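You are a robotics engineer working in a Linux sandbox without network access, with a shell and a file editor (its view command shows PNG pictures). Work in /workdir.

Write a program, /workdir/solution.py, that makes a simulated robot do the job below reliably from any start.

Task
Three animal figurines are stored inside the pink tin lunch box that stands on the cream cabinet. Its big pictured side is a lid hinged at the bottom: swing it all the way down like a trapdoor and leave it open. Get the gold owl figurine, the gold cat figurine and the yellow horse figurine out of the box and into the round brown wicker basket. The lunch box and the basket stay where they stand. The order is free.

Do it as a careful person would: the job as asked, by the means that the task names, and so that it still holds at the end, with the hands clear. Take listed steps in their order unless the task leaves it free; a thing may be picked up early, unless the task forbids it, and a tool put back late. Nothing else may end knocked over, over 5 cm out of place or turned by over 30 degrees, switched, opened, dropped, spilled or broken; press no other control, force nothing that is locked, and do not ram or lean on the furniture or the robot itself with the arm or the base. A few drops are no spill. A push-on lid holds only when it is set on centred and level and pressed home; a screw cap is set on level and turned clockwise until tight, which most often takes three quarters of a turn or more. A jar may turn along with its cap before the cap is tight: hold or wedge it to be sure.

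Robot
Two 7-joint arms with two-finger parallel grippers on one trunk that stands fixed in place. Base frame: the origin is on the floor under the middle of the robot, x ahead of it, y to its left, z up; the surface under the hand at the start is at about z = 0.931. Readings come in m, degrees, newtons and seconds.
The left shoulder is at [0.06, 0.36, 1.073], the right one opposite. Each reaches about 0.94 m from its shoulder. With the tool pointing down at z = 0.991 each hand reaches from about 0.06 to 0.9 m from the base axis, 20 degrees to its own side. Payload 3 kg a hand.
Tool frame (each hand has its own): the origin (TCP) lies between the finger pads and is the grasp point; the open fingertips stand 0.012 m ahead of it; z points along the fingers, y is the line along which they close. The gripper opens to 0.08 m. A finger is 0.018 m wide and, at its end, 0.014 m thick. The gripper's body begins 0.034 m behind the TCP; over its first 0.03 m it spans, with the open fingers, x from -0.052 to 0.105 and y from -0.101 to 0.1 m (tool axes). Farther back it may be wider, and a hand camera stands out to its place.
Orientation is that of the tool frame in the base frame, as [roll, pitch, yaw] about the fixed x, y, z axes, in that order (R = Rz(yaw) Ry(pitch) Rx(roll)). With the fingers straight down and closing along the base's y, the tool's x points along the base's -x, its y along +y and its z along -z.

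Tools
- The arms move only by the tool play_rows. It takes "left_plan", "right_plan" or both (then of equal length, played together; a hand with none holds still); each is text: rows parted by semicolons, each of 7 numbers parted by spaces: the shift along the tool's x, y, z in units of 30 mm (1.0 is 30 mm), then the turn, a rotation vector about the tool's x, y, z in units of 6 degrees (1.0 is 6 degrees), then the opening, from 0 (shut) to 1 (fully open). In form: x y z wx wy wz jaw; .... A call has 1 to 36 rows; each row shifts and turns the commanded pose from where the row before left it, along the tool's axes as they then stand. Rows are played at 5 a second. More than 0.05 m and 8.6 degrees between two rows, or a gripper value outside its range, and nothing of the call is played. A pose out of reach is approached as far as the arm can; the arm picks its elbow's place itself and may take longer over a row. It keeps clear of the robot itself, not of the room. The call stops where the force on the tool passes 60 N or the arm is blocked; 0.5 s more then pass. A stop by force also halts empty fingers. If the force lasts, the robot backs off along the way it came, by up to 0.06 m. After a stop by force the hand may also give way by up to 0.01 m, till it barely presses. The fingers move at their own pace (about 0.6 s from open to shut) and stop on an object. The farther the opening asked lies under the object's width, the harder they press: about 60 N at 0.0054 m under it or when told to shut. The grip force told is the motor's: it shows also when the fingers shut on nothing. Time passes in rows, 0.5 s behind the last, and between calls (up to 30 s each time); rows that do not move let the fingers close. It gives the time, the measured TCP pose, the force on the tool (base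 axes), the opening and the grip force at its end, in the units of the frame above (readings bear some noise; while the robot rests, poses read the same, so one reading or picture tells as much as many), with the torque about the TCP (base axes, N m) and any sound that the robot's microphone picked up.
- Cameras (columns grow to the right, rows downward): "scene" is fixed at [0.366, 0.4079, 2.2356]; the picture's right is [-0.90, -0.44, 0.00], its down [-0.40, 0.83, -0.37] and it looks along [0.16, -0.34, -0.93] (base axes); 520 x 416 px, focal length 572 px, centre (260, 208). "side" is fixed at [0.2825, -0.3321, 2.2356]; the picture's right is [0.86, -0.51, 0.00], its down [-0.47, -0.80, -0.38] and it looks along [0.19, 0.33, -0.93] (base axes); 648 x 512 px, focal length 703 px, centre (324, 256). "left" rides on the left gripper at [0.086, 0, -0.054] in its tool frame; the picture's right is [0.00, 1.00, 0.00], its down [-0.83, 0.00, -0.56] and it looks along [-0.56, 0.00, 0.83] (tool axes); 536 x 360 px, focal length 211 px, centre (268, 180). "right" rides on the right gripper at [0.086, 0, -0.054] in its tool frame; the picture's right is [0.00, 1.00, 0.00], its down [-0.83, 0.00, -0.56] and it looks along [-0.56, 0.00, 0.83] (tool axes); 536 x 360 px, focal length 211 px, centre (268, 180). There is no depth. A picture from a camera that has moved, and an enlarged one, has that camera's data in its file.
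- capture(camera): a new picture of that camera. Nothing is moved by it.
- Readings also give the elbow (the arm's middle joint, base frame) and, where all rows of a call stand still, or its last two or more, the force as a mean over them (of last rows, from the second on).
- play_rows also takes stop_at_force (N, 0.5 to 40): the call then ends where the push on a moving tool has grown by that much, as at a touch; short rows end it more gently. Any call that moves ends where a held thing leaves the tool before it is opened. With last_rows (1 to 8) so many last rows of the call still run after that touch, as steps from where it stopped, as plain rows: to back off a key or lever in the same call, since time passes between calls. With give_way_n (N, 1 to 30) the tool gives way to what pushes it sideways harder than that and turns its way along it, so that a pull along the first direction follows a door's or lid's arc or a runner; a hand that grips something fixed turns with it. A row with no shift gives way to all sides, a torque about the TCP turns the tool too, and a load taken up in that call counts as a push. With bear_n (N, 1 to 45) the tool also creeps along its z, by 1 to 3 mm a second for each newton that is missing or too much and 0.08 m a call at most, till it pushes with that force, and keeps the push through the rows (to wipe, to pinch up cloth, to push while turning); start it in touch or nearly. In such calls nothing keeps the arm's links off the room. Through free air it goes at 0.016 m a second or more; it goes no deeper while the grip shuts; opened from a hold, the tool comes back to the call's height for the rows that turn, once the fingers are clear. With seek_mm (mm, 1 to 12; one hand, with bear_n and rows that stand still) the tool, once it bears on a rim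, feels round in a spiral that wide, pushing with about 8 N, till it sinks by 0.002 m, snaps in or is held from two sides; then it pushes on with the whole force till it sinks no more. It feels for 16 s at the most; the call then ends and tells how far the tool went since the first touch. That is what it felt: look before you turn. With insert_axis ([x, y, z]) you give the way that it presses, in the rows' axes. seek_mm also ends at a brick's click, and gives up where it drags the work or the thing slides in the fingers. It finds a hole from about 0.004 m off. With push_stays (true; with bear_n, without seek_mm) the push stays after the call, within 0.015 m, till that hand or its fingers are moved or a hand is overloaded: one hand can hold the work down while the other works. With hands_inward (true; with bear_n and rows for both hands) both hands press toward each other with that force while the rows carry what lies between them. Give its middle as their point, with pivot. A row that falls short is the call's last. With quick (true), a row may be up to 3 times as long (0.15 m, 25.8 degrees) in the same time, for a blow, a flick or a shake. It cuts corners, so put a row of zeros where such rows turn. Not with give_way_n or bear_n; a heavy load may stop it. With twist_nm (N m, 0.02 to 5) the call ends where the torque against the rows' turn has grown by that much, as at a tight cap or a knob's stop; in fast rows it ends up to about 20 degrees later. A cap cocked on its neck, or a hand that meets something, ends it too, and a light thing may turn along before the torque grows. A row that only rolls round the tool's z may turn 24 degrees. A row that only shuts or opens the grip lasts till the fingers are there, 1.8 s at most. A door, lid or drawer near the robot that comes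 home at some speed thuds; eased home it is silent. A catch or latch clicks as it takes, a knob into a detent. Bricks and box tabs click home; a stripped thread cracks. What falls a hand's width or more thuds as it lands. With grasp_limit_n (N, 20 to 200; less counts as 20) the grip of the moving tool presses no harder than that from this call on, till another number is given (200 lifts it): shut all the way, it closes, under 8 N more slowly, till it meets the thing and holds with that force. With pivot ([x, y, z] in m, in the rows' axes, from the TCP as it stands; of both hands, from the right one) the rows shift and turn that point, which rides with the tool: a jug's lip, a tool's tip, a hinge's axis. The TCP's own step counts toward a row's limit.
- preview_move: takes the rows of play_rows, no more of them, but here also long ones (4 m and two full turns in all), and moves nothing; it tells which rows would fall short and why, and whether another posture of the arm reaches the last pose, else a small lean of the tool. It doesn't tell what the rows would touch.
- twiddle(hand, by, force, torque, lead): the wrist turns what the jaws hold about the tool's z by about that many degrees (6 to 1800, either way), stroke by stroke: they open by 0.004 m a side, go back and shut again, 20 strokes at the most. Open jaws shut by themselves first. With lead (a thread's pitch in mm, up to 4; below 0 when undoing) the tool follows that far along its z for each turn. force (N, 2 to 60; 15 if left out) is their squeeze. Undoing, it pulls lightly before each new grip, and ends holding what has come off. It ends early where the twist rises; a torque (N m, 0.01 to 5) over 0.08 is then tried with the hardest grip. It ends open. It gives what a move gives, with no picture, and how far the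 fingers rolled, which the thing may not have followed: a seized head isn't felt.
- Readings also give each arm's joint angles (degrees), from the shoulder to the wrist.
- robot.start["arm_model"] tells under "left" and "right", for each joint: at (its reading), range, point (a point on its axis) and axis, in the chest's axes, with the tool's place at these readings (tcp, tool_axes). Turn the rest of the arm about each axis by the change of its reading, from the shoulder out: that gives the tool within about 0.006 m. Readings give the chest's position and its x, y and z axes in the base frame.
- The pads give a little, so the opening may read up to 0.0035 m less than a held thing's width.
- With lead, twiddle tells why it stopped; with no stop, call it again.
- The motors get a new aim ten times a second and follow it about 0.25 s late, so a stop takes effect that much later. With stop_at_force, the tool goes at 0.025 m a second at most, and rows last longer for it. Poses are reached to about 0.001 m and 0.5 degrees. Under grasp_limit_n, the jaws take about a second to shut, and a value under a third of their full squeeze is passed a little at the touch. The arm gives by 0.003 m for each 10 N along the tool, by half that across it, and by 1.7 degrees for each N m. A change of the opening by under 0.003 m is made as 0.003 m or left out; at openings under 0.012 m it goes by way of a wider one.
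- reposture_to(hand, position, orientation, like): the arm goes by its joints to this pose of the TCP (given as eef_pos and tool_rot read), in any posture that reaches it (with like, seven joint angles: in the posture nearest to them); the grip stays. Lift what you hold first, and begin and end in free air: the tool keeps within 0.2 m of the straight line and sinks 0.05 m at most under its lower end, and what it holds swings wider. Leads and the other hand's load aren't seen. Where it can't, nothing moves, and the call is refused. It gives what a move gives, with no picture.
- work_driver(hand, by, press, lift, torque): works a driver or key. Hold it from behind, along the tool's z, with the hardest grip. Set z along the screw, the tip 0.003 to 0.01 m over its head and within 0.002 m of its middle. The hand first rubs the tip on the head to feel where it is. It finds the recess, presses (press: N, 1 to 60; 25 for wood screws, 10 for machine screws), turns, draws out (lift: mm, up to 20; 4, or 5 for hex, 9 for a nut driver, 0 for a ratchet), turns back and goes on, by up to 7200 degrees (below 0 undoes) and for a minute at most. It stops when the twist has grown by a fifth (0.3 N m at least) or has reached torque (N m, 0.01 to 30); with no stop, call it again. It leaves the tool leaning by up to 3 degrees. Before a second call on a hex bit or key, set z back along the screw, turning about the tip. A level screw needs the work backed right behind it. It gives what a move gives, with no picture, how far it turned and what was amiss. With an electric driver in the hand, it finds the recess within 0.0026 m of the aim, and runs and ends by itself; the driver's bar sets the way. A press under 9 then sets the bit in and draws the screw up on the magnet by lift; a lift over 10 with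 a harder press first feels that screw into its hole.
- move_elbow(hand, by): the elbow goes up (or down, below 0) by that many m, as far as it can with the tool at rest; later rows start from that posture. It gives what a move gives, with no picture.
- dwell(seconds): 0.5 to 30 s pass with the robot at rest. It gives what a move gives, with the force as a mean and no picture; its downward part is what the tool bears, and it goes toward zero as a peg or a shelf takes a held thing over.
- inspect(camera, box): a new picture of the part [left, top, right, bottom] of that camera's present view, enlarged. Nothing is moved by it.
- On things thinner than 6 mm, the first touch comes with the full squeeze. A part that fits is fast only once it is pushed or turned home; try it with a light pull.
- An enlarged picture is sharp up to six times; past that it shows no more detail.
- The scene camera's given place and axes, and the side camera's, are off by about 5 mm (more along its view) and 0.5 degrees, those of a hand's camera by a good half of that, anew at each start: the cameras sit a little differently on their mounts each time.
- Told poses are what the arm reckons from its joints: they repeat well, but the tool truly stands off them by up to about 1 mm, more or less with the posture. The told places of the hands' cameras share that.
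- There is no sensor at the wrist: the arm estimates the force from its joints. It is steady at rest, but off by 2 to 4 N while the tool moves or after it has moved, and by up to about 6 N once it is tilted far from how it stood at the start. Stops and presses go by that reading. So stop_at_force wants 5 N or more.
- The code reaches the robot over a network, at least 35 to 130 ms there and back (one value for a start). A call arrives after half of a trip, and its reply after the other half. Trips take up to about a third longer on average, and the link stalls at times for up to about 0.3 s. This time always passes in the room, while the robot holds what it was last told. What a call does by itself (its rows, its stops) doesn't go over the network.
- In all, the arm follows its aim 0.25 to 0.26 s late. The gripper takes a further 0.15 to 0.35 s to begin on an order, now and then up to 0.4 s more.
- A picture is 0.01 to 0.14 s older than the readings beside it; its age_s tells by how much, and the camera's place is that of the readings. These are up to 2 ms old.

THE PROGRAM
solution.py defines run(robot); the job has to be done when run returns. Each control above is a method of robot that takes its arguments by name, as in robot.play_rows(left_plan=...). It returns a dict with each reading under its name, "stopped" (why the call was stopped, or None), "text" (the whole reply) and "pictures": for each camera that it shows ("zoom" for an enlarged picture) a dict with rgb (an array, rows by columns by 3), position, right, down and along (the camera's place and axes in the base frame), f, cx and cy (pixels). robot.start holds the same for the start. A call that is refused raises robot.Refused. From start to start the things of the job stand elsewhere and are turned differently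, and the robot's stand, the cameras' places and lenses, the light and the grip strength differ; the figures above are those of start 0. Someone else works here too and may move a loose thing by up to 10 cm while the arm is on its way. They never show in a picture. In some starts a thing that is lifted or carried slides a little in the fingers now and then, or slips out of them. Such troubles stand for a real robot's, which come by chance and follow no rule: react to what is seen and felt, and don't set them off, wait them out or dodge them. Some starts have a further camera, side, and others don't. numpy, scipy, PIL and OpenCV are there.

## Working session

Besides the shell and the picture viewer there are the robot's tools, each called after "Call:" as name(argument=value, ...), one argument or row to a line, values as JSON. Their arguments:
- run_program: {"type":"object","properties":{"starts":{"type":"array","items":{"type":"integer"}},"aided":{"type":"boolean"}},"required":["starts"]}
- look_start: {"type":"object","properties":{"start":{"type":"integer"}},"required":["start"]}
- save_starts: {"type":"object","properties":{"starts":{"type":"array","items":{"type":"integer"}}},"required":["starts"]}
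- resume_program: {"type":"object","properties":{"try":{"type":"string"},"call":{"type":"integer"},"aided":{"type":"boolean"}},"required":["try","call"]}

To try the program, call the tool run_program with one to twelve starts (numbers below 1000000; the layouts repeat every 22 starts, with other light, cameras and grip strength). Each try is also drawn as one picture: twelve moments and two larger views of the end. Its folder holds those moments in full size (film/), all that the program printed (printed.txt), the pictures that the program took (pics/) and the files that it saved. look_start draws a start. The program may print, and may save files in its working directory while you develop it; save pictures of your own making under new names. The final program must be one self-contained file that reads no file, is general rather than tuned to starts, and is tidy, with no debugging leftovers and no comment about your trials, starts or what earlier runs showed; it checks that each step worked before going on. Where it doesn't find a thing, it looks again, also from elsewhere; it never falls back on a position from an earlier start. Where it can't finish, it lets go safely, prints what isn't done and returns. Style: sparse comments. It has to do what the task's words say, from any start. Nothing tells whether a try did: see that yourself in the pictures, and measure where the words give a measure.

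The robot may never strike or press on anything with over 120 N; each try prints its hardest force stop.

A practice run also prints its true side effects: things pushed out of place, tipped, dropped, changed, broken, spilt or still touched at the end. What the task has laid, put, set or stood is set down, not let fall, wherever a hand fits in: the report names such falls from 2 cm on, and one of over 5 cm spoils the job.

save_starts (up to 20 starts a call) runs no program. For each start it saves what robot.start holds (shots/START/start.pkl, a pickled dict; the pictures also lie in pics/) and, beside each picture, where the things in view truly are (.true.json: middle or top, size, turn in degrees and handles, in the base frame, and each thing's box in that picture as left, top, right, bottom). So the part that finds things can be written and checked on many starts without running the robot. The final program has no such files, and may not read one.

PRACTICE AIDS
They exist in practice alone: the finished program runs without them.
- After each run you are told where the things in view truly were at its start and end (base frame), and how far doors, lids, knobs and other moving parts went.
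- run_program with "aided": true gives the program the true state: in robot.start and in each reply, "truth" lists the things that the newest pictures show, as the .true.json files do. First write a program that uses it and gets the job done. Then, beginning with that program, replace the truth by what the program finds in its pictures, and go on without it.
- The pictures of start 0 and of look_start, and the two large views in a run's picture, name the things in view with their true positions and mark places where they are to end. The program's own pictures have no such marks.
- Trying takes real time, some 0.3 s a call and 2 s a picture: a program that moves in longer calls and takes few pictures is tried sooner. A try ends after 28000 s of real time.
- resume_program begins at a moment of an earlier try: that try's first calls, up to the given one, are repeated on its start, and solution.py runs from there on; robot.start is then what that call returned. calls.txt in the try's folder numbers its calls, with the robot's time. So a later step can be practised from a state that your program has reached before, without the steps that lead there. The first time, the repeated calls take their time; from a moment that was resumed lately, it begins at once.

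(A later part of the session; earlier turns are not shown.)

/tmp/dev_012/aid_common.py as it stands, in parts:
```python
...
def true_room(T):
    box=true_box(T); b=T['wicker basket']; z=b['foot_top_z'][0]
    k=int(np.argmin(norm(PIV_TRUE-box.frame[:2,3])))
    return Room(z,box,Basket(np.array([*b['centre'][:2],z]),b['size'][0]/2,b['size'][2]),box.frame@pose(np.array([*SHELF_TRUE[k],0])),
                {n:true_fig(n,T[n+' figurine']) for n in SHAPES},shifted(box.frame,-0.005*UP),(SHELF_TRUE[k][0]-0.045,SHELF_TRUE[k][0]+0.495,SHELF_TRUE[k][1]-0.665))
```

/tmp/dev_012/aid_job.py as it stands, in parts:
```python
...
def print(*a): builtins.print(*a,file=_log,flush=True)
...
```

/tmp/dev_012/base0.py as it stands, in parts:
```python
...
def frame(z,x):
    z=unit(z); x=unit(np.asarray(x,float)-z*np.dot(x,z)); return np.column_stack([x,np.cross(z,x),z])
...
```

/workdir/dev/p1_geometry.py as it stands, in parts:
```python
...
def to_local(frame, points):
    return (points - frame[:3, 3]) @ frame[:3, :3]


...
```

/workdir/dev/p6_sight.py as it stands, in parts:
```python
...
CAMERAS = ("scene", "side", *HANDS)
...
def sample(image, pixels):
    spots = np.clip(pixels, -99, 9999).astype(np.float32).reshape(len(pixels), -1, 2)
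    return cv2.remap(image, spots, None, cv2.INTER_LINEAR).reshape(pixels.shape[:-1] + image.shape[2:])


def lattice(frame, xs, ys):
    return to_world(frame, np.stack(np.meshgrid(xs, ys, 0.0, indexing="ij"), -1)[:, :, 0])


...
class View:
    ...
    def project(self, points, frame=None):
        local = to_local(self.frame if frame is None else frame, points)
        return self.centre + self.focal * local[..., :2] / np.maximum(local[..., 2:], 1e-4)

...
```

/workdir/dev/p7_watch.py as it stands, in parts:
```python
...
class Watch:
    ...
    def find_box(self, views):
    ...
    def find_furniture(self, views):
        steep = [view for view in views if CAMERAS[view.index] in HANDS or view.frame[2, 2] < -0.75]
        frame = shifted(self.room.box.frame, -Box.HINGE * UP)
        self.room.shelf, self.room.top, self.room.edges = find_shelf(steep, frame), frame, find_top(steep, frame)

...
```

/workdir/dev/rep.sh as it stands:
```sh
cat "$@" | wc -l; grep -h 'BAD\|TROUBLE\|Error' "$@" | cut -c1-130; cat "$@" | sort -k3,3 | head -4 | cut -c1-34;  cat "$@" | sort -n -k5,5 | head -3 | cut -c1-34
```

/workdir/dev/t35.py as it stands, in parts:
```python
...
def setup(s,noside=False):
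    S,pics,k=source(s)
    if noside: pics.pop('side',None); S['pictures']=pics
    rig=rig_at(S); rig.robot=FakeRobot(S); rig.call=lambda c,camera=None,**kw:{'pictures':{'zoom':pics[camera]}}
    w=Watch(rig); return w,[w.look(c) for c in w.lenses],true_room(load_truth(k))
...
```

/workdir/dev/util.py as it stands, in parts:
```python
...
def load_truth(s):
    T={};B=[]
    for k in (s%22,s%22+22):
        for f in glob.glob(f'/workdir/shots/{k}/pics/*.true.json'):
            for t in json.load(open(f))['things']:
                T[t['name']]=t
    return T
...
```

```bash
cd /workdir; cat dev/p7_watch.py dev/p8_job.py
```

```text
# ---------------------------------------------------------------- keeping track of the room

LID_ANGLES = (5, 8, 12, 16, 20, 88)
SURE, LIKELY = 0.45, 0.3


class Watch:
    """Finds the things of the job and keeps the room up to date."""

    def __init__(self, rig):
        self.rig = rig
        self.room = Room(ROUGH_TOP)
        self.lenses = rig.robot.start["pictures"]
        self.mount = np.linalg.inv(rig.tool("left")) @ camera_frame(self.lenses["left"])
        self.offsets = np.zeros((len(CAMERAS), 6))
        self.doubt = spread([0.004, 0.004, 0.008, 0.6, 0.6, 0.4] * 2, [0.0025, 0.0025, 0.008, 0.2, 0.2, 0.2] * 2)
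        self.uncalibrated = set(HANDS)
        self.trusted = {camera: True for camera in self.lenses if camera not in HANDS}
        self.whites = {}
        self.missing = {}

    def look(self, camera, target=None, radius=None):
        """A new view; with a target, a hand camera's view of it, enlarged."""
        lens = self.lenses[camera]
        low, high = np.zeros(2), np.array(lens["rgb"].shape[1::-1])
        if target is not None:
            local = to_local(self.rig.tool(camera) @ self.mount, target)
            scale = lens["f"] / max(local[2], 0.02)
            middle = (lens["cx"], lens["cy"]) + scale * local[:2]
            low, high = np.clip(middle - scale * radius, 0, high - 60), np.clip(middle + scale * radius, 60, high)
        picture = self.rig.call("inspect", camera=camera, box=[int(side) for side in (*low, *high)])["pictures"]["zoom"]
        if target is None and camera in self.uncalibrated and self.rig.opening[camera] == FULL_OPEN:
            self.calibrate(camera, picture)
        view = View(camera, picture, self.rig.balls_before(camera))
        view.frame = view.corrected(self.offsets[view.index])
        if self.whites.get(view.index) is None:
            top = lattice(pose(ROUGH_TOP * UP), np.arange(0.4, 0.85, 0.015), np.arange(-0.4, 0.3, 0.015))
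            self.whites[view.index] = view.commonest_tone(top)
        if self.whites[view.index] is None:
            view.free[:] = 0
        else:
            view.tones -= self.whites[view.index]
        return view

    def with_cameras(self, thing, *sigmas):
        return Fit(thing, block_diag(spread(*sigmas), self.doubt), self.offsets)

    def calibrate(self, hand, picture):
        """Finds how the hand's camera sits on its mount, from where it sees the fingers."""
        fingers = self.with_cameras(Fingers(self.rig.tool(hand), self.rig.width(hand)), 0.0002)
        view = View(hand, picture, np.zeros((0, 4)))
        fit = best_fit(fingers, [view], Room(0), (0.005, 0.003, 0.002, 0.0015), 200, 0.94)
        if fit.share > 0.85:
            self.offsets, self.doubt = fit.offsets, fit.covariance[1:, 1:]
            self.uncalibrated.remove(hand)

    def align(self, view):
        """Finds how a fixed camera sits on its mount, and whether its sight is clear, from how it sees the box."""
        prior = self.with_cameras(self.room.box, 0.001, 0.001, 0.001, 0.2, 0.003, 0.5)
        fit = best_fit(prior, [view], self.room, MEDIUM, 40, 0.9)
        self.trusted[CAMERAS[view.index]] = fit.share > 0.7 or fit.count <= 25
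        if fit.share > 0.6 and fit.count > 25:
            self.offsets = fit.offsets
        view.frame = view.corrected(self.offsets[view.index])

    def take_box(self, fits, views, least):
        fit = max((fit for fit in fits if fit.thing.angle > 2.5), key=MERIT, default=None)
        if not fit or fit.share < least:
            raise Astray("the lunch box wasn't found")
        for view in views:
            view.frame = view.corrected(fit.offsets[view.index])
        self.room.move_box(fit.thing)
        return fit

    def find_box(self, views):
        bare, fits = Room(self.room.table, shelf=self.room.shelf), []
        for guess in filter(None, [*guess_boxes(views, self.room), self.room.box]):
            rough = best_fit(Fit(guess, spread(0.02, 0.02, 0.007, 10, 0.01, 0.01)), views, bare, WIDE, 14).thing
            fits += [fit_edges(self.with_cameras(replace(rough, angle=angle), 0.03, 0.03, 0.01, 8, 0.03, 2),
                               views, bare, NARROW) for angle in LID_ANGLES]
            if max(map(MERIT, fits)) > 0.68:
                break
        self.take_box([fit for fit in fits if fit.count > 80], views, 0.62)

    def measure_box(self, close, views, least):
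        box, fits = self.room.box, []
        for angle in sorted(LID_ANGLES, key=lambda angle: abs(angle - box.angle)):
            prior = self.with_cameras(replace(box, angle=angle), 0.015, 0.015, 0.007, 3, 0.02, 2)
            fits.append(best_fit(prior, close, self.room, MEDIUM, 10, 0.82))
            if fits[-1].share > 0.82 and fits[-1].thing.angle > 2.5:
                break
        self.offsets = self.take_box(fits, views, least).offsets

    def find_basket(self, views, least=0.45):
        fits = []
        for guess in guess_baskets(views, self.room):
            prior = Fit(guess, spread(0.02, 0.02, 0.003, 0.004))
            fits.append(best_fit(prior, views, self.room, (0.02, 0.012, 0.006, 0.004), 8, 0.75))
            if fits[-1].merit > 0.6:
                break
        fit = max(fits, key=MERIT)
        if fit.merit < least:
            raise Astray("the basket wasn't found")
        self.room.move_basket(fit.thing)

    def find_furniture(self, views):
        steep = [view for view in views if CAMERAS[view.index] in HANDS or view.frame[2, 2] < -0.75]
        frame = shifted(self.room.box.frame, -Box.HINGE * UP)
        self.room.shelf, self.room.top, self.room.edges = find_shelf(steep, frame), frame, find_top(steep, frame)

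    def survey(self):
        """Finds box, basket and furniture from afar, then measures the box from close by."""
        room, first_time = self.room, not (self.missing or self.room.figures)
        self.rig.settle()
        far = [self.look(camera) for camera in self.lenses]
        if first_time:
            room.box, room.table = None, ROUGH_TOP
        self.find_box(far)
        if first_time:
            self.find_furniture(far)
        self.find_basket(far, 0.25)
        wide, close = self.two_views(room.box.point(-0.03, 0, 0.1), 0.17, 50)
        try:
            self.measure_box(close, far + wide, 0.78)
        except Astray:
            self.find_box(wide)
            self.measure_box(close, far + wide, 0.65)
        for view in far:
            if CAMERAS[view.index] not in HANDS:
                self.align(view)
        self.find_basket(far + wide)
        if first_time:
            self.find_furniture(far)
            self.missing = {name: Figure(name, pose(room.box.point(0.03, 0, 0))) for name in SHAPES}

    def two_views(self, target, radius, elevation):
        """Wide and enlarged views of the target from two sides."""
        hand, postures = plan_views(self.rig, self.room, self.mount, target, radius, elevation)
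        wide, close = [], []
        for posture in postures:
            self.rig.bring(self.room, hand, posture)
            self.rig.settle()
            wide.append(self.look(hand))
            close.append(self.look(hand, target, radius))
        return wide, close

    def far_views(self):
        return [self.look(camera) for camera, trusted in self.trusted.items() if trusted]

    def track(self, thing, middle, play, views):
        """Fits a thing anew, with the fixed cameras' help if the views leave doubt. Returns the fit and the views."""
        fit = refit(thing, play, [view for view in views if norm(view.eye - middle) < 0.4], self.room)
        if fit.merit < 0.55:
            views = views + self.far_views()
            fit = refit(thing, play, views, self.room)
        return fit, views

    def check_box(self, views):
        room, play = self.room, spread(0.008, 0.005, 0.0005, 2, 0.001, 1)
        fit, views = self.track(room.box, room.box.point(0, 0, 0.08), play, views)
        if fit.count < 25:
            return
        if fit.share < 0.7:
            swung = max((fit_edges(Fit(replace(room.box, angle=angle), play), views, room, NARROW)
                         for angle in range(8, 89, 8)), key=MERIT)
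            fit = swung if swung.merit > fit.merit + 0.15 else fit
        if fit.share < 0.55:
            raise Astray("the lunch box isn't as expected")
        room.move_box(fit.thing)

    def check_basket(self, views):
        basket = self.room.basket
        fit, views = self.track(basket, basket.foot + basket.height * UP, spread(0.012, 0.012, 0.001, 0.001), views)
        if fit.share > 0.5:
            self.room.move_basket(fit.thing)
        elif fit.count > 25:
            self.find_basket(views)

    def check(self, views):
        self.check_box(views)
        self.check_basket(views)

    def glance(self, hand):
        self.rig.settle()
        return [self.look(hand)]

    def lose(self, name):
        self.missing[name] = self.room.figures.pop(name)

    def regain(self, figure):
        self.room.figures[figure.name] = figure
        del self.missing[figure.name]

    def compare(self, figure, views, play):
        maps = [clues(view, figure.name, self.room, figure.middle) for view in views]
        return refine_figure(figure, views, maps, self.room, play)

    def examine(self, place, radius, hint=None):
        """Checks the figurines known at a place and looks for the missing ones. Returns the doubtful finds."""
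        room, doubtful = self.room, []
        target, near = np.append(place[:2], room.table + 0.045), radius < 0.12
        try:
            wide, close = self.two_views(target, radius, 68 if room.basket.covers(place) else 25 if near else 50)
        except Stuck:
            return []
        self.check(wide)
        for name, figure in list(room.figures.items()):
            if norm(figure.middle - target) < radius and in_sight(figure, close, room):
                score, seen = self.compare(figure, close, 0.004)
                if score < LIKELY:
                    self.lose(name)
                elif near:
                    room.figures[name] = seen
        for name, last in sorted(self.missing.items()):
            score, figure = find_figure(hint if hint and hint.name == name else last, close, room, target, radius)
            if near and score > (LIKELY if room.basket.holds(last) and room.basket.holds(figure) else SURE):
                self.regain(figure)
            elif score > LIKELY:
                doubtful.append((score, figure))
        return doubtful

    def search(self, name):
        """Looks for a missing figurine where it was last, then in the basket, in the box and all over the top."""
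        room, last, doubtful = self.room, self.missing[name], []
        front, back, right = room.edges
        zones = lattice(room.top, np.linspace(front, back, 5)[1::2], np.linspace(right, 0.2, 5)[1::2]).reshape(-1, 3)
        places = [(room.box.point(0.02, 0, 0), 0.11), (room.basket.foot, 0.09)]
        places.sort(key=lambda place: norm(place[0] - last.middle))
        places.insert(int(room.box.holds(last) or room.basket.covers(last.middle)), (last.middle, 0.19))
        places += [(zone, 0.22) for zone in zones[np.argsort(norm(zones - last.middle))]]
        if room.basket.holds(last):
            # Unless it shows beside the basket, it lies hidden under the others.
            places, doubtful = places[:2], [(SURE, last)]
        for place, radius in places:
            for _, hint in self.examine(place, radius):
                if hint.name == name:
                    doubtful += [(score, figure) for score, figure in self.examine(hint.middle, 0.08, hint)
                                 if figure.name == name and norm(figure.middle - hint.middle) < 0.015]
            if name in room.figures:
                return
        # A doubtful find is tested by gripping it, which one in the basket never is.
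        doubtful = [find for find in doubtful if room.basket.covers(last.middle) or not room.basket.holds(find[1])]
        if not doubtful:
            raise Stuck(f"the {name} wasn't found")
        self.regain(max(doubtful, key=SCORE)[1])


# ---------------------------------------------------------------- the job

TURN = 3  # setbacks after which another figurine gets its turn


class Job:
    def __init__(self, robot):
        self.rig = Rig(robot)
        self.watch = Watch(self.rig)
        self.room = self.watch.room
        self.first_postures = {hand: self.rig.joints(hand) for hand in HANDS}
        self.setbacks = dict.fromkeys(("lid", *SHAPES), 0.0)
        self.troubles = {}

    def survey(self):
        """Looks round from where the hands are, and if that fails from other places."""
        for share in (0, 0.3, 0.15, 0.4):
            try:
                return self.watch.survey()
            except Trouble:
                for hand in sorted(HANDS, key=self.rig.parked):
                    with suppress(Trouble):
                        self.rig.travel(self.room, hand, self.lookout(hand, share))
        return self.watch.survey()

    def lookout(self, hand, share):
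        """The arm's first posture, with the hand drawn up and toward the robot, away from all furniture."""
        arm, q = self.rig.arms[hand], self.first_postures[hand][None]
        tool = arm.tool_at(q)
        return arm.solve(q, shifted(tool, share * (0.3 * UP - tool[0, :3, 3] * (1, 0.7, 0))), 14)[0][0]

    def lid_is_open(self):
        return self.room.box is not None and self.room.box.angle > 84

    def open_lid(self):
        rig, room = self.rig, self.room
        option, hand, posture = plan_lid(rig, room)
        rig.bring(room, hand, posture)
        self.watch.check(self.watch.glance(hand))
        (above, near, inside, *arc), openings = lid_stroke(room.box, *option)
        rig.set_opening(hand, openings[0])
        for aside in (0, 0.002, -0.002, 0.004):
            shift = aside * room.box.frame[:3, 0]
            rig.move(hand, [shifted(near, shift)], speed=0.06)
            rig.follow(hand, [shifted(inside, shift)], speed=0.015, stop_at_force=6)
            if rig.short_of(hand, shifted(inside, shift)) < 0.005:
                break
        else:
            rig.move(hand, [above], openings=[FULL_OPEN])
            raise Astray("the finger didn't get behind the lid")
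        rig.follow(hand, arc, speed=0.05, openings=openings[3:])
        out = shifted(rig.tool(hand), -0.02 * room.box.frame[:3, 0])
        rig.follow(hand, [out], speed=0.012)
        rig.follow(hand, [shifted(out, 0.12 * UP)])
        room.box = replace(room.box, angle=88)
        self.watch.examine(room.box.point(0.02, 0, 0), 0.11)

    def in_basket(self, name):
        return name in self.room.figures and self.room.basket.holds(self.room.figures[name])

    def advance(self, name):
        """Takes a figurine one stage on: out onto the lid, or into the basket."""
        if name in self.watch.missing:
            self.watch.search(name)
            return
        transfer = plan_transfer(self.rig, self.room, self.room.figures[name], self.setbacks[name] // TURN)
        self.rig.bring(self.room, transfer.hand, transfer.posture)
        transfer = self.line_up(name, transfer)
        try:
            self.grip(name, transfer)
            self.carry(name, transfer)
        except Trouble:
            self.watch.lose(name)
            raise
        finally:
            self.let_go(name, transfer.hand)
        self.confirm(name, transfer)

    def line_up(self, name, transfer):
        """Looks at the figurine once more and centres the fingers on it."""
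        rig, watch, hand, planned = self.rig, self.watch, transfer.hand, self.room.figures[name]
        rig.move(hand, [transfer.ready])
        watch.check(watch.glance(hand))
        score, seen = watch.compare(planned, [watch.look(hand, planned.middle, 0.07)], 0.003)
        grasp = seen.frame @ np.linalg.inv(planned.frame) @ transfer.grasp
        off = to_local(transfer.grasp, grasp[:3, 3])
        if score < LIKELY or abs(off[1]) > 0.004 or norm(off) > 0.005 + 0.001 * min(self.setbacks[name], 3):
            watch.lose(name)
            raise Trouble(f"the {name} isn't where it was")
        shift = off[1] * transfer.grasp[:3, 1]
        self.room.figures[name] = planned.shifted(shift)
        return replace(transfer, grasp=shifted(transfer.grasp, shift),
                       way=[shifted(transfer.way[0], shift), *transfer.way[1:]])

    def grip(self, name, transfer):
        rig, hand = self.rig, transfer.hand
        rig.set_opening(hand, transfer.opening)
        rig.move(hand, [backed_off(transfer.grasp), backed_off(transfer.grasp, 0.04)], speed=0.06)
        rig.follow(hand, [transfer.grasp], speed=0.025, stop_at_force=7)
        if rig.short_of(hand, transfer.grasp) > 0.005:
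            raise Trouble(f"the hand didn't get to the {name}")
        rig.set_opening(hand, 0, grasp_limit_n=40)
        least = transfer.width - (0.008 if transfer.basket else 0.014)
        if not max(least, 0.004) < rig.width(hand) < transfer.width + 0.006:
            raise Trouble(f"the {name} wasn't gripped")

    def carry(self, name, transfer):
        rig, room, hand, figure = self.rig, self.room, transfer.hand, self.room.figures[name]
        start, width, trail = rig.tool(hand), rig.width(hand), []

        def go(way):
            for corner in way:
                if abs(rig.width(hand) - width) > 0.003 and len(trail) < 2:
                    raise Trouble(f"the {name} slid in the fingers")
                rig.move(hand, [corner], speed=0.06 if rig.short_of(hand, corner) < 0.1 else 0.12)
                if transfer.basket:
                    trail.append(corner)

        def note_place():
            room.figures[name] = replace(figure, frame=rig.tool(hand) @ np.linalg.inv(start) @ figure.frame)

        def go_over_basket():
            go(transfer.way)
            note_place()
            self.watch.check_basket(self.watch.glance(hand))
            return room.basket.foot - transfer.basket.foot

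        try:
            if transfer.lead:
                rig.move(hand, transfer.lead)
            if transfer.basket:
                shift = go_over_basket()
                if norm(shift) > 0.01:
                    transfer = plan_onward(rig, room, room.figures[name], transfer)
                    shift = go_over_basket()
                transfer = replace(transfer, way=[shifted(transfer.way[-1], shift)], goal=shifted(transfer.goal, shift))
            go(transfer.way)
            self.set_down(hand, transfer.goal, 0.001 if transfer.fall else 0.004)
        except Trouble:
            rig.settle()
            if rig.width(hand) > 0.003:
                for other in filter(self.in_basket, room.without(name).figures):
                    self.watch.lose(other)
                rig.follow(hand, trail[::-1], speed=0.08)
                here = rig.tool(hand)
                rig.follow(hand, [shifted(here, (start[2, 3] - 0.008 - here[2, 3]) * UP)], stop_at_force=6)
            raise
        finally:
            note_place()

    def set_down(self, hand, goal, beyond):
        rig = self.rig
        for _ in range(3):
            before = rig.short_of(hand, goal)
            if before > 0.025:
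                rig.follow(hand, [shifted(goal, 0.012 * UP)], speed=0.025, stop_at_force=7)
            if rig.width(hand) < 0.003:
                raise Trouble("the figurine slipped from the fingers")
            if rig.short_of(hand, goal) < 0.025:
                rig.follow(hand, [shifted(goal, -beyond * UP)], speed=0.012, stop_at_force=6)
                return
            if before - rig.short_of(hand, goal) < 0.006:
                break
        raise Trouble("something is in the way where the figurine should stand")

    def let_go(self, name, hand):
        rig = self.rig
        rig.set_opening(hand, rig.width(hand) + 0.012 if rig.opening[hand] == 0 else rig.opening[hand])
        rig.follow(hand, plan_retreat(self.room.without(name), rig.tool(hand), rig.opening[hand]), speed=0.08)
        rig.set_opening(hand, FULL_OPEN)

    def confirm(self, name, transfer):
        """Looks whether the figurine is where it was put; after the last one, whether all are in the basket."""
        watch, figure = self.watch, settled(self.room.figures[name], self.room)
        watch.lose(name)
        watch.check([watch.look(transfer.hand)])
        score, _ = watch.compare(figure, [watch.look(transfer.hand, figure.middle, 0.08)], 0.003)
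        if score > LIKELY:
            watch.regain(figure)
        if not self.undone():
            watch.examine(self.room.basket.foot, 0.09)

    def undone(self):
        return ["lid"] * (not self.lid_is_open()) + [name for name in SHAPES if not self.in_basket(name)]

    def rank(self, name):
        """The lid comes first, then a figurine just lost. The rest take turns, those outside the box ahead."""
        figure = self.room.figures.get(name)
        just_lost = not figure and not isinstance(self.troubles.get(name), Stuck)
        return name != "lid", not just_lost, self.setbacks[name] // TURN, bool(figure and self.room.box.holds(figure))

    def work(self):
        self.survey()
        while hopeful := [name for name in self.undone() if self.setbacks[name] < 5 * TURN]:
            name = min(hopeful, key=self.rank)
            self.troubles.pop(name, None)
            try:
                if name == "lid":
                    self.open_lid()
                elif self.lid_is_open():
                    self.advance(name)
                else:
                    return
                self.setbacks[name] += 0.25
            except Trouble as why:
                self.troubles[name] = why
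                self.setbacks[name] += TURN if isinstance(why, Stuck) else 1
                if isinstance(why, Astray):
                    self.survey()

    def finish(self):
        for hand in HANDS:
            try:
                self.rig.park(self.room, hand)
            except Trouble as why:
                print(f"The {hand} arm isn't drawn back: {why}.")
        for name in self.undone():
            lack = "the lid isn't open" if name == "lid" else f"the {name} isn't in the basket"
            print(f"Not done: {lack} ({self.troubles.get(name, 'not got to')}).")


def run(robot):
    job = Job(robot)
    try:
        job.work()
    except Trouble as why:
        print(f"Giving up: {why}.")
    job.finish()
```

```bash
cd /workdir/dev; export OMP_NUM_THREADS=1; timeout 560 python t35.py "list(range(1019,1099))" > /tmp/a.txt 2>&1 & timeout 560 python t35.py "list(range(1099,1179))" > /tmp/b.txt 2>&1 & wait; bash rep.sh /tmp/a.txt /tmp/b.txt
```

```text
160
1027 share 0.84 n 314  box 2 shelf [ 5. -2.] edges [  -4. -254.  -20.] BADEDGE basket 1 4.0s
1059 share 0.93 n 288  box 1 shelf [-3. -1.] edges [   4. -216.    1.] BADEDGE basket 87 BADBASKET 5.3s
1077 share 0.80 n 356  box 1 shelf [-13. -15.] edges [230.   0. -15.] BADEDGE basket 16 BADBASKET 5.4s
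1121 share 0.87 n 342  box 2 shelf [ 32. -17.] BADSHELF edges [  0.   0. -10.] basket 1 3.9s
1170 share 0.71 n 312  box 4 shelf
1178 share 0.71 n 297  box 12 shel
1051 share 0.73 n 300  box 2 shelf
1062 share 0.74 n 286  box 0 shelf
1080 share 0.86 n 229  box 1 shelf
1117 share 0.89 n 244  box 2 shelf
1137 share 0.94 n 249  box 1 shelf
```

```bash
cd /workdir/dev; cat t36.py; cat util.py; sed -n 1,314p p3_room.py | sed -n '/^class Room/,$p'
```

```text
"shows pictures and pink maps: t36.py EXPR"
from t35 import *
rows=[]
for s in eval(sys.argv[1]):
    w,far,t=setup(s)
    rows.append(np.hstack([cv2.resize(w.lenses[CAMERAS[v.index]]['rgb'][...,::-1],(320,230)) for v in far]))
    rows.append(np.hstack([cv2.resize(np.uint8(127+127*pink(v)*v.free)[...,None].repeat(3,-1),(320,230)) for v in far]))
cv2.imwrite('/workdir/v/pink.png',np.vstack(rows))
import json,glob,pickle,sys,os
sys.path.insert(0,'/workdir')
import numpy as np,cv2
from mont import mont
np.set_printoptions(precision=4, suppress=True, linewidth=200)
for f in sorted(glob.glob('/workdir/%s/p[0-9]*.py'%os.environ.get('SRC','dev'))): exec(compile(open(f).read(),f,'exec'))
exec(open('/workdir/dev/aid_common.py').read())
def load_truth(s):
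    T={};B=[]
    for k in (s%22,s%22+22):
        for f in glob.glob(f'/workdir/shots/{k}/pics/*.true.json'):
            for t in json.load(open(f))['things']:
                T[t['name']]=t
    return T
def load_start(s): return pickle.load(open(f'/workdir/shots/{s}/start.pkl','rb'))
def load_pic(f):
    f=f.replace('.png','').replace('.json','')
    c={k:np.array(v) if isinstance(v,list) else v for k,v in json.load(open(f+'.json')).items()}
    c['rgb']=cv2.imread(f+'.png')[...,::-1].copy(); return c
def proj(c,P):
    d=np.asarray(P)-c['position']; z=d@c['along']
    return np.stack([c['cx']+c['f']*(d@c['right'])/z,c['cy']+c['f']*(d@c['down'])/z],-1)-0.5
SPH=unit(np.random.default_rng(0).normal(size=(400,3)))
def draw_fig(im,c,fig,k=1,col=(0,255,0)):
    sh=fig.shape
    ring=heading(np.arange(0,360,15.))*sh.foot_radius
    for P in [np.vstack([ring,ring+sh.foot_height*UP])]+[m+(SPH*s)@turn(EY,p).T for m,s,p in sh.parts]:
        u=(proj(c,to_world(fig.frame,P*fig.scale))+0.5)*k-0.5
        cv2.polylines(im,[cv2.convexHull((u*16).astype(np.int32))],True,col,1,cv2.LINE_AA,4)
def load_data(run):
    D=pickle.load(open(glob.glob(f'/workdir/runs/{run}*/data.pkl')[0] if not os.path.exists(run) else run,'rb'))
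    for d in D: d['pic']['rgb']=cv2.imdecode(d['pic']['rgb'],1); d['pic']['camera']=d['cam']
    return D
class FakeRobot:
    Refused=ValueError
    def __init__(s,start): s.start=start
_RIG=[]
def rig_at(start):
    if not _RIG: _RIG.append(Rig(FakeRobot(load_start(0))))
    _RIG[0].state=dict(start); return _RIG[0]
def rig_of(d):
    st={}
    for h in HANDS:
        st[h+'_eef_pos']=d['tools'][h][:3,3]; st[h+'_tool_rot']=Rotation.from_matrix(d['tools'][h][:3,:3]).as_euler('xyz',degrees=True); st[h+'_joint angles']=d['q'][h]; st[h+'_gripper_width']=d['w'][h]
    return rig_at(st)
def overlay(rgb,view,things,room,k=1):
    im=cv2.resize((rgb*(0.55+0.45*view.free[...,None])).astype(np.uint8),None,fx=k,fy=k,interpolation=cv2.INTER_CUBIC)
    for t in things:
        s=t.outline(view.eye)[0][visible_strokes(t,view,room.with_thing(t)),0]
        for u in (view.project(s)+0.5)*k-0.5: cv2.circle(im,tuple((u*16).astype(int)),16,(0,255,255),-1,cv2.LINE_AA,4)
    return im
def box_err(b,t): return np.r_[to_local(t.frame,b.frame[:3,3])*1000,twist(t.frame,b.frame)[2],(b.scale-t.scale)*100,b.angle-t.angle].round(1)
import re
CAM=[0.004,0.004,0.008,0.35,0.35,0.35]*2+[0.002,0.002,0.004,0.2,0.2,0.2]*2
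RUNS=['006_start3']+[f'007_start{s}' for s in (44,49,51,52,56,62,63)]
def calibrated(run):
    "data with d['view'] white-balanced and calibrated against the true box"
    D=load_data(run); white={}
    for d in D:
        v=d['view']=View(d['cam'],d['pic'],rig_of(d).balls_before(d['cam']))
        if d['cam'] not in white: white[d['cam']]=v.commonest_tone(lattice(pose(0.93*UP),np.arange(0.4,0.85,0.015),np.arange(-0.4,0.3,0.015)))
        v.tones-=white[d['cam']]
    f=f'/tmp/cal_{run}.npy'
    if not os.path.exists(f):
        off=np.zeros((4,6)); cov=np.diag(np.r_[0.0007,0.0007,0.0007,0.5,0.003,0.3,CAM]**2)
        for pat in ('start|shut|gap','opened|inside|out_readyfull_horse','in_readyfull_horse','out_readyfull_cat','in_readyfull_cat','out_readyfull_owl'):
            X=[d for d in D if re.match(pat,d['label'])]
            if not X: continue
            room=true_room(X[-1]['truth']); c=np.diag(np.r_[0.0007,0.0007,0.0007,0.5,0.003,0.3,CAM]**2); c[6:,6:]=cov[6:,6:]
            r=fit_edges(Fit(room.box,c,off),[d['view'] for d in X],room,(0.006,0.005,0.003,0.002,0.002)); cov,off=r.covariance,r.offsets
        np.save(f,off)
    off=np.load(f)
    for d in D: d['view'].frame=d['view'].corrected(off[d['view'].index])
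    return D
class Room:
    """What the arms have to keep clear of. The shelf fills x > 0, y > 0 of its frame."""
    table: float
    box: Box = None
    basket: Basket = None
    shelf: np.ndarray = None
    figures: dict = field(default_factory=dict)
    top: np.ndarray = None  # a frame on the cabinet's top
    edges: tuple = None  # its front, back and right edge in that frame
    with_lid: bool = True
    SHELF_HEIGHT = 0.68

    def without(self, name):
        return replace(self, figures={key: figure for key, figure in self.figures.items() if key != name})

    def with_thing(self, thing):
        if isinstance(thing, Figure):
            return self.without(thing.name)
        return replace(self, box=thing) if isinstance(thing, Box) else replace(self, basket=None)

    def move_box(self, box):
        """Figurines go along with a clear shift; a slight one is taken as a better measurement."""
        for name, figure in self.figures.items():
            if self.box.inland(figure.middle) > 0 and norm(box.frame[:3, 3] - self.box.frame[:3, 3]) > 0.012:
                self.figures[name] = replace(figure, frame=box.frame @ np.linalg.inv(self.box.frame) @ figure.frame)
        self.box, self.table = box, box.frame[2, 3] - Box.HINGE

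    def move_basket(self, basket):
        for name, figure in self.figures.items():
            if self.basket.holds(figure):
                self.figures[name] = figure.shifted(basket.foot - self.basket.foot)
        self.basket = basket

    def shelf_distance(self, points):
        if self.shelf is None:
            return np.full(points.shape[:-1], np.inf)
        return block_distance(to_local(self.shelf, points), (0, 0, -3), (3, 3, 3))

    def distance(self, points, floors=True):
        flat = points.reshape(-1, 3)
        gap = self.shelf_distance(flat)
        if floors:
            gap = np.minimum(gap, flat[:, 2] - self.table)
        things = [(f.middle, 0.15, lambda p, balls=f.balls(): balls_distance(p, balls)) for f in self.figures.values()]
        if self.box:
            things.append((self.box.frame[:3, 3], 0.36, self.box.distance))
            if self.with_lid and floors:
                things.append((self.box.frame[:3, 3], 0.34, self.box.lid_distance))
        if self.basket:
            things.append((self.basket.foot, 0.26, self.basket.distance))
        for middle, reach, distance in things:
            near = norm(flat - middle) < reach
            gap[near] = np.minimum(gap[near], distance(flat[near]))
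        return gap.reshape(points.shape[:-1])

    def level(self, points):
        """Height of what a thing at each of the points would rest on."""
        x = to_local(self.box.frame, points)[..., 0]
        on_tin = np.where(x > 0, 0.002, Box.HINGE + 0.001 - x * np.cos(np.radians(self.box.angle)))
        return self.table + np.where(self.basket.covers(points), Basket.FLOOR, on_tin * (self.box.inland(points) > 0))

    def inland(self, points):
        """How far the points lie inside the edges of the cabinet's top, or of the open lid."""
        x, y, _ = np.moveaxis(to_local(self.top, points), -1, 0)
        front, back, right = self.edges
        return np.maximum(np.minimum.reduce([x - front, back - x, y - right]), self.box.inland(points))

    def shows(self, eye, points):
        """Which of the points aren't hidden from the eye."""
        way, gone, lines = unit(eye - points), np.full(len(points), 0.005), np.linspace(points, eye, 30)[1:]
        free = ((self.shelf_distance(lines) > 0) | (lines[..., 2] > self.table + self.SHELF_HEIGHT)).all(0)
        things = replace(self, table=-1.0, shelf=None)
        for _ in range(24):
            gap = things.distance(points + np.minimum(gone, norm(eye - points))[:, None] * way)
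            free &= gap > 0.0004
            gone += np.maximum(gap, 0.0025)
        return free

    def clearance(self, tools, balls, floors=True):
        return (self.distance(to_world(tools, balls[:, :3]), floors) - balls[:, 3]).min(-1)
```

```bash
cd /workdir/dev; export OMP_NUM_THREADS=1; cat > t39.py <<'E'
"top-down rectified views with found and true edges/shelf: t39.py EXPR [ns]"
from t35 import *
rows=[]
for s in eval(sys.argv[1]):
    w,far,t=setup(s,len(sys.argv)>2); w.find_box(far); w.find_furniture(far); r=w.room
    steps=np.arange(-0.8,0.6,0.004); floor=lattice(r.top,steps,steps); ims=[]
    px=lambda x,y:(int((y+0.8)/0.004),int((x+0.8)/0.004))
    for v in far:
        P=v.project(floor); im=sample(w.lenses[CAMERAS[v.index]]['rgb'][...,::-1].astype(np.float32),P)*(0.6+0.4*sample(v.free,P))[...,None]; im=np.uint8(im).copy()
        for R,c in ((t,(0,255,0)),(r,(0,0,255))):
            f,b,ri=R.edges; cv2.rectangle(im,px(f,ri),px(b,0.3),c,1); x,y,_=to_local(r.top,R.shelf[:3,3]); cv2.rectangle(im,px(x,y),px(1,1),c,1)
        cv2.putText(im,'%s %s %.2f'%(s,CAMERAS[v.index],v.frame[2,2]),(3,12),0,0.45,(255,255,0)); ims.append(im)
    rows.append(np.hstack(ims+[0*im]*(4-len(ims))))
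cv2.imwrite('/workdir/v/top.png',np.vstack(rows))
E
python t39.py "[1027,1059,1077,1121]"
```

```text
(no output)
```

View /workdir/v/top.png

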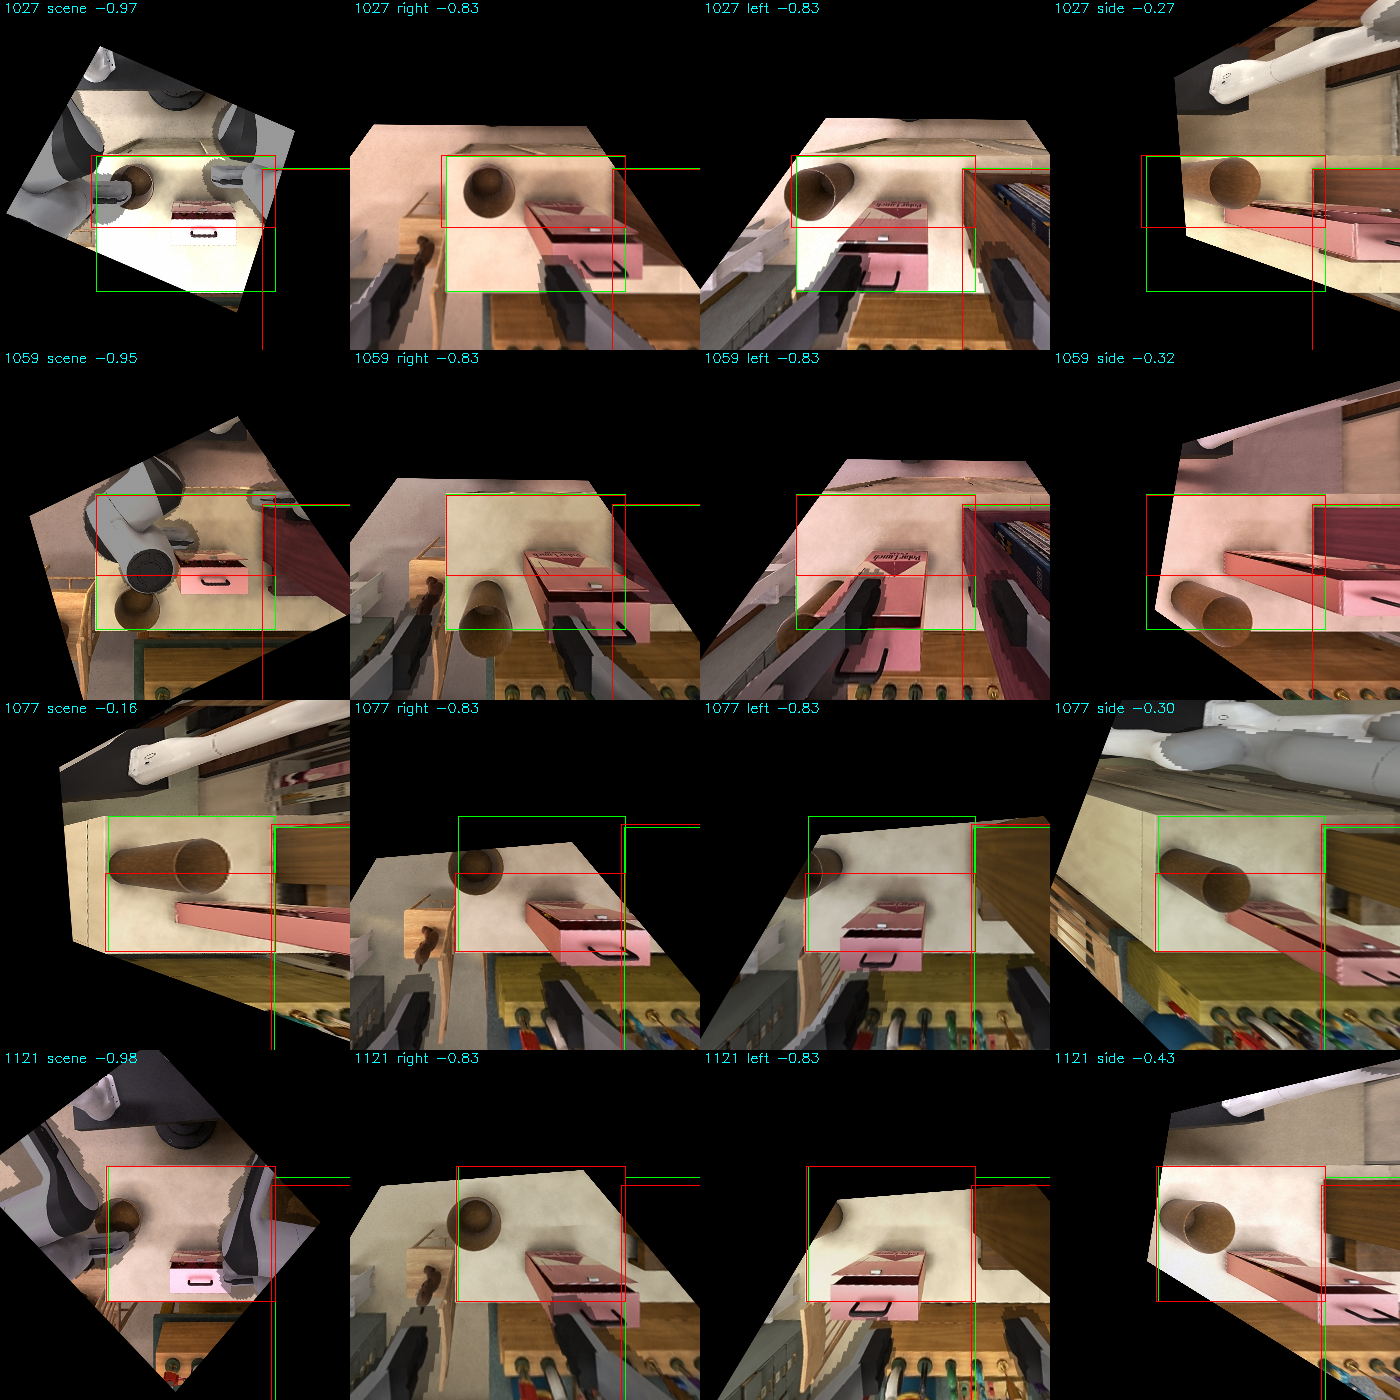

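```bash
cd /workdir/dev; export OMP_NUM_THREADS=1; cat ed.py; cat aid_common.py; sed -n '/^class Box/,/^class Basket/p' p3_room.py; cat > /tmp/q.py <<'E'
from util import *
for k in range(22):
    t=true_room(load_truth(k)); f,b,r=t.edges; x,y,_=to_local(t.top,t.shelf[:3,3]); print(k,np.round([f,b-f,r,x-f,y,y-r],3))
E
cp /tmp/q.py q_.py; python q_.py; rm q_.py
```

```text
def sub(f,a,b):
    import glob
    f=glob.glob(f'/workdir/dev/{f}*.py')[0]
    s=open(f).read(); assert s.count(a)==1,(f,s.count(a),a); open(f,'w').write(s.replace(a,b))
def block(f,a,b,new):
    import glob
    f=glob.glob(f'/workdir/dev/{f}*.py')[0]
    s=open(f).read(); i=s.index(a); j=s.index(b,i+1) if b else len(s); open(f,'w').write(s[:i]+new+s[j:])
SHELF_TRUE={0:(-.292,.178),1:(-.228,.25),2:(-.128,.25),3:(-.179,.249),4:(-.286,.31),5:(-.134,.251),6:(-.124,.25),7:(-.336,.25),8:(-.291,.185),9:(-.252,.25),10:(-.137,.249),11:(-.357,.248),12:(-.285,.286),13:(-.258,.249),14:(-.287,.221),15:(-.131,.25),16:(-.185,.251),17:(-.29,.312),18:(-.294,.177),19:(-.374,.251),20:(-.253,.249),21:(-.29,.30)}
PIV_TRUE=np.array([[0.733,0.187],[0.706,0.132],[0.592,0.171],[0.634,0.225],[0.778,0.037],[0.548,0.091],[0.603,0.111],[0.845,0.091],[0.716,0.277],[0.723,0.105],[0.585,0.215],[0.85,0.191],[0.773,0.083],[0.675,0.255],[0.778,0.08],[0.628,0.129],[0.663,0.125],[0.781,0.131],[0.699,0.279],[0.766,-0.334],[0.663,0.189],[0.723,0.061]])
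def true_fig(n,t):
    sc=t['size'][2]/{'owl':0.084,'cat':0.0905,'horse':0.0765}[n]
    R=turn(UP,t['yaw']-90.0)
    p=np.array(t['centre']); p[2]=t['foot_top_z'][0]
    if n=='horse': p-=R[:,0]*0.008*sc
    return Figure(n,pose(p,R),sc)
def true_box(T):
    l=T['lunch box lid']; p=np.array(l['pivot']); ax=np.array(l['axis'])
    return Box(aim(p,UP,np.cross(UP,ax)),(T['lunch box']['foot_top_z'][1]-T['lunch box']['foot_top_z'][0])/0.2055 if 'lunch box' in T else 1.0,l['now'])
def true_room(T):
    box=true_box(T); b=T['wicker basket']; z=b['foot_top_z'][0]
    k=int(np.argmin(norm(PIV_TRUE-box.frame[:2,3])))
    return Room(z,box,Basket(np.array([*b['centre'][:2],z]),b['size'][0]/2,b['size'][2]),box.frame@pose(np.array([*SHELF_TRUE[k],0])),
                {n:true_fig(n,T[n+' figurine']) for n in SHAPES},shifted(box.frame,-0.005*UP),(SHELF_TRUE[k][0]-0.045,SHELF_TRUE[k][0]+0.495,SHELF_TRUE[k][1]-0.665))
class Box:
    """Its frame lies in the middle of the hinge, x into the box, z up. Sizes are nominal, times scale."""
    frame: np.ndarray
    scale: float
    angle: float
    HALF, FRONT, BACK, TOP, LID, WALL, HINGE = 0.1065, 0.0032, 0.0873, 0.1706, 0.1706, 0.0013, 0.005

    def up_lid(self, angle):
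        return self.frame[:3, :3] @ turn(EY, -angle) @ UP

    def lid_frame(self):
        return self.frame @ pose(np.zeros(3), turn(EY, -self.angle))

    def point(self, *local):
        return self.frame[:3, 3] + self.frame[:3, :3] @ local

    def inland(self, points):
        """How far the points lie inside the ground plan of the box and its open lid."""
        x, y, _ = np.moveaxis(to_local(self.frame, points) / self.scale, -1, 0)
        return np.minimum.reduce([x + self.LID, self.BACK - x, self.HALF - np.abs(y)])

    def holds(self, figure):
        return self.inland(figure.middle) > 0 and to_local(self.frame, figure.middle)[0] > -0.025

    def distance(self, points):
        local = to_local(self.frame, points) / self.scale
        low, high = np.array([(self.FRONT, -self.HALF, -self.HINGE), (self.BACK, self.HALF, self.TOP)])
        hollow = block_distance(local, low + (-1, 0.002, 0.002), high - 0.002)
        walls = np.maximum(block_distance(local, low, high), -hollow)
        walls = np.where(hollow < 0, np.hypot(hollow, excess(self.FRONT, local[..., 0])), walls)
        handle = block_distance(local, (0.04, -0.048, self.TOP), (0.05, 0.048, self.TOP + 0.029))
        return np.minimum(walls, handle) * self.scale

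    def lid_distance(self, points):
        local = to_local(self.lid_frame(), points) / self.scale
        return block_distance(local, (-0.002, -self.HALF, 0), (0.002, self.HALF, self.LID)) * self.scale

    def changed(self, by):
        frame = pose(self.frame[:3, 3] + by[:3], turn(UP, by[3]) @ self.frame[:3, :3])
        return Box(frame, self.scale + by[4], self.angle + by[5])

    def outline(self, eye):
        """Strokes along the edges, and which of them can show from the eye."""
        body, facing = block_strokes((self.FRONT, -self.HALF, -self.HINGE), (self.BACK, self.HALF, self.TOP),
                                     to_local(self.frame, eye) / self.scale, (7, 14, 12))
        near_rim = (body[:, 0, 0] == self.FRONT) & (facing == 2)
        body[near_rim] = np.clip(body[near_rim], (0, self.WALL - self.HALF, -1),
                                 (1, self.HALF - self.WALL, self.TOP - self.WALL))
        shown = (facing > 0) & (body[:, 0, 2] > 0)
        lid, facing = block_strokes((-self.WALL, -self.HALF, 0), (self.WALL, self.HALF, self.LID),
                                    to_local(self.lid_frame(), eye) / self.scale, (0, 14, 12))
        return (np.vstack([to_world(self.frame, body * self.scale), to_world(self.lid_frame(), lid * self.scale)]),
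                np.append(shown, (facing == 1) & (lid[:, 0, 2] > 0)))


@dataclass
class Basket:
0 [-0.337  0.54  -0.487  0.045  0.178  0.665]
1 [-0.273  0.54  -0.415  0.045  0.25   0.665]
2 [-0.173  0.54  -0.415  0.045  0.25   0.665]
3 [-0.224  0.54  -0.416  0.045  0.249  0.665]
4 [-0.331  0.54  -0.355  0.045  0.31   0.665]
5 [-0.179  0.54  -0.414  0.045  0.251  0.665]
6 [-0.169  0.54  -0.415  0.045  0.25   0.665]
7 [-0.381  0.54  -0.415  0.045  0.25   0.665]
8 [-0.336  0.54  -0.48   0.045  0.185  0.665]
9 [-0.297  0.54  -0.415  0.045  0.25   0.665]
10 [-0.182  0.54  -0.416  0.045  0.249  0.665]
11 [-0.402  0.54  -0.417  0.045  0.248  0.665]
12 [-0.33   0.54  -0.379  0.045  0.286  0.665]
13 [-0.303  0.54  -0.416  0.045  0.249  0.665]
14 [-0.332  0.54  -0.444  0.045  0.221  0.665]
15 [-0.176  0.54  -0.415  0.045  0.25   0.665]
16 [-0.23   0.54  -0.414  0.045  0.251  0.665]
17 [-0.335  0.54  -0.353  0.045  0.312  0.665]
18 [-0.339  0.54  -0.488  0.045  0.177  0.665]
19 [-0.419  0.54  -0.414  0.045  0.251  0.665]
20 [-0.298  0.54  -0.416  0.045  0.249  0.665]
21 [-0.335  0.54  -0.365  0.045  0.3    0.665]
```

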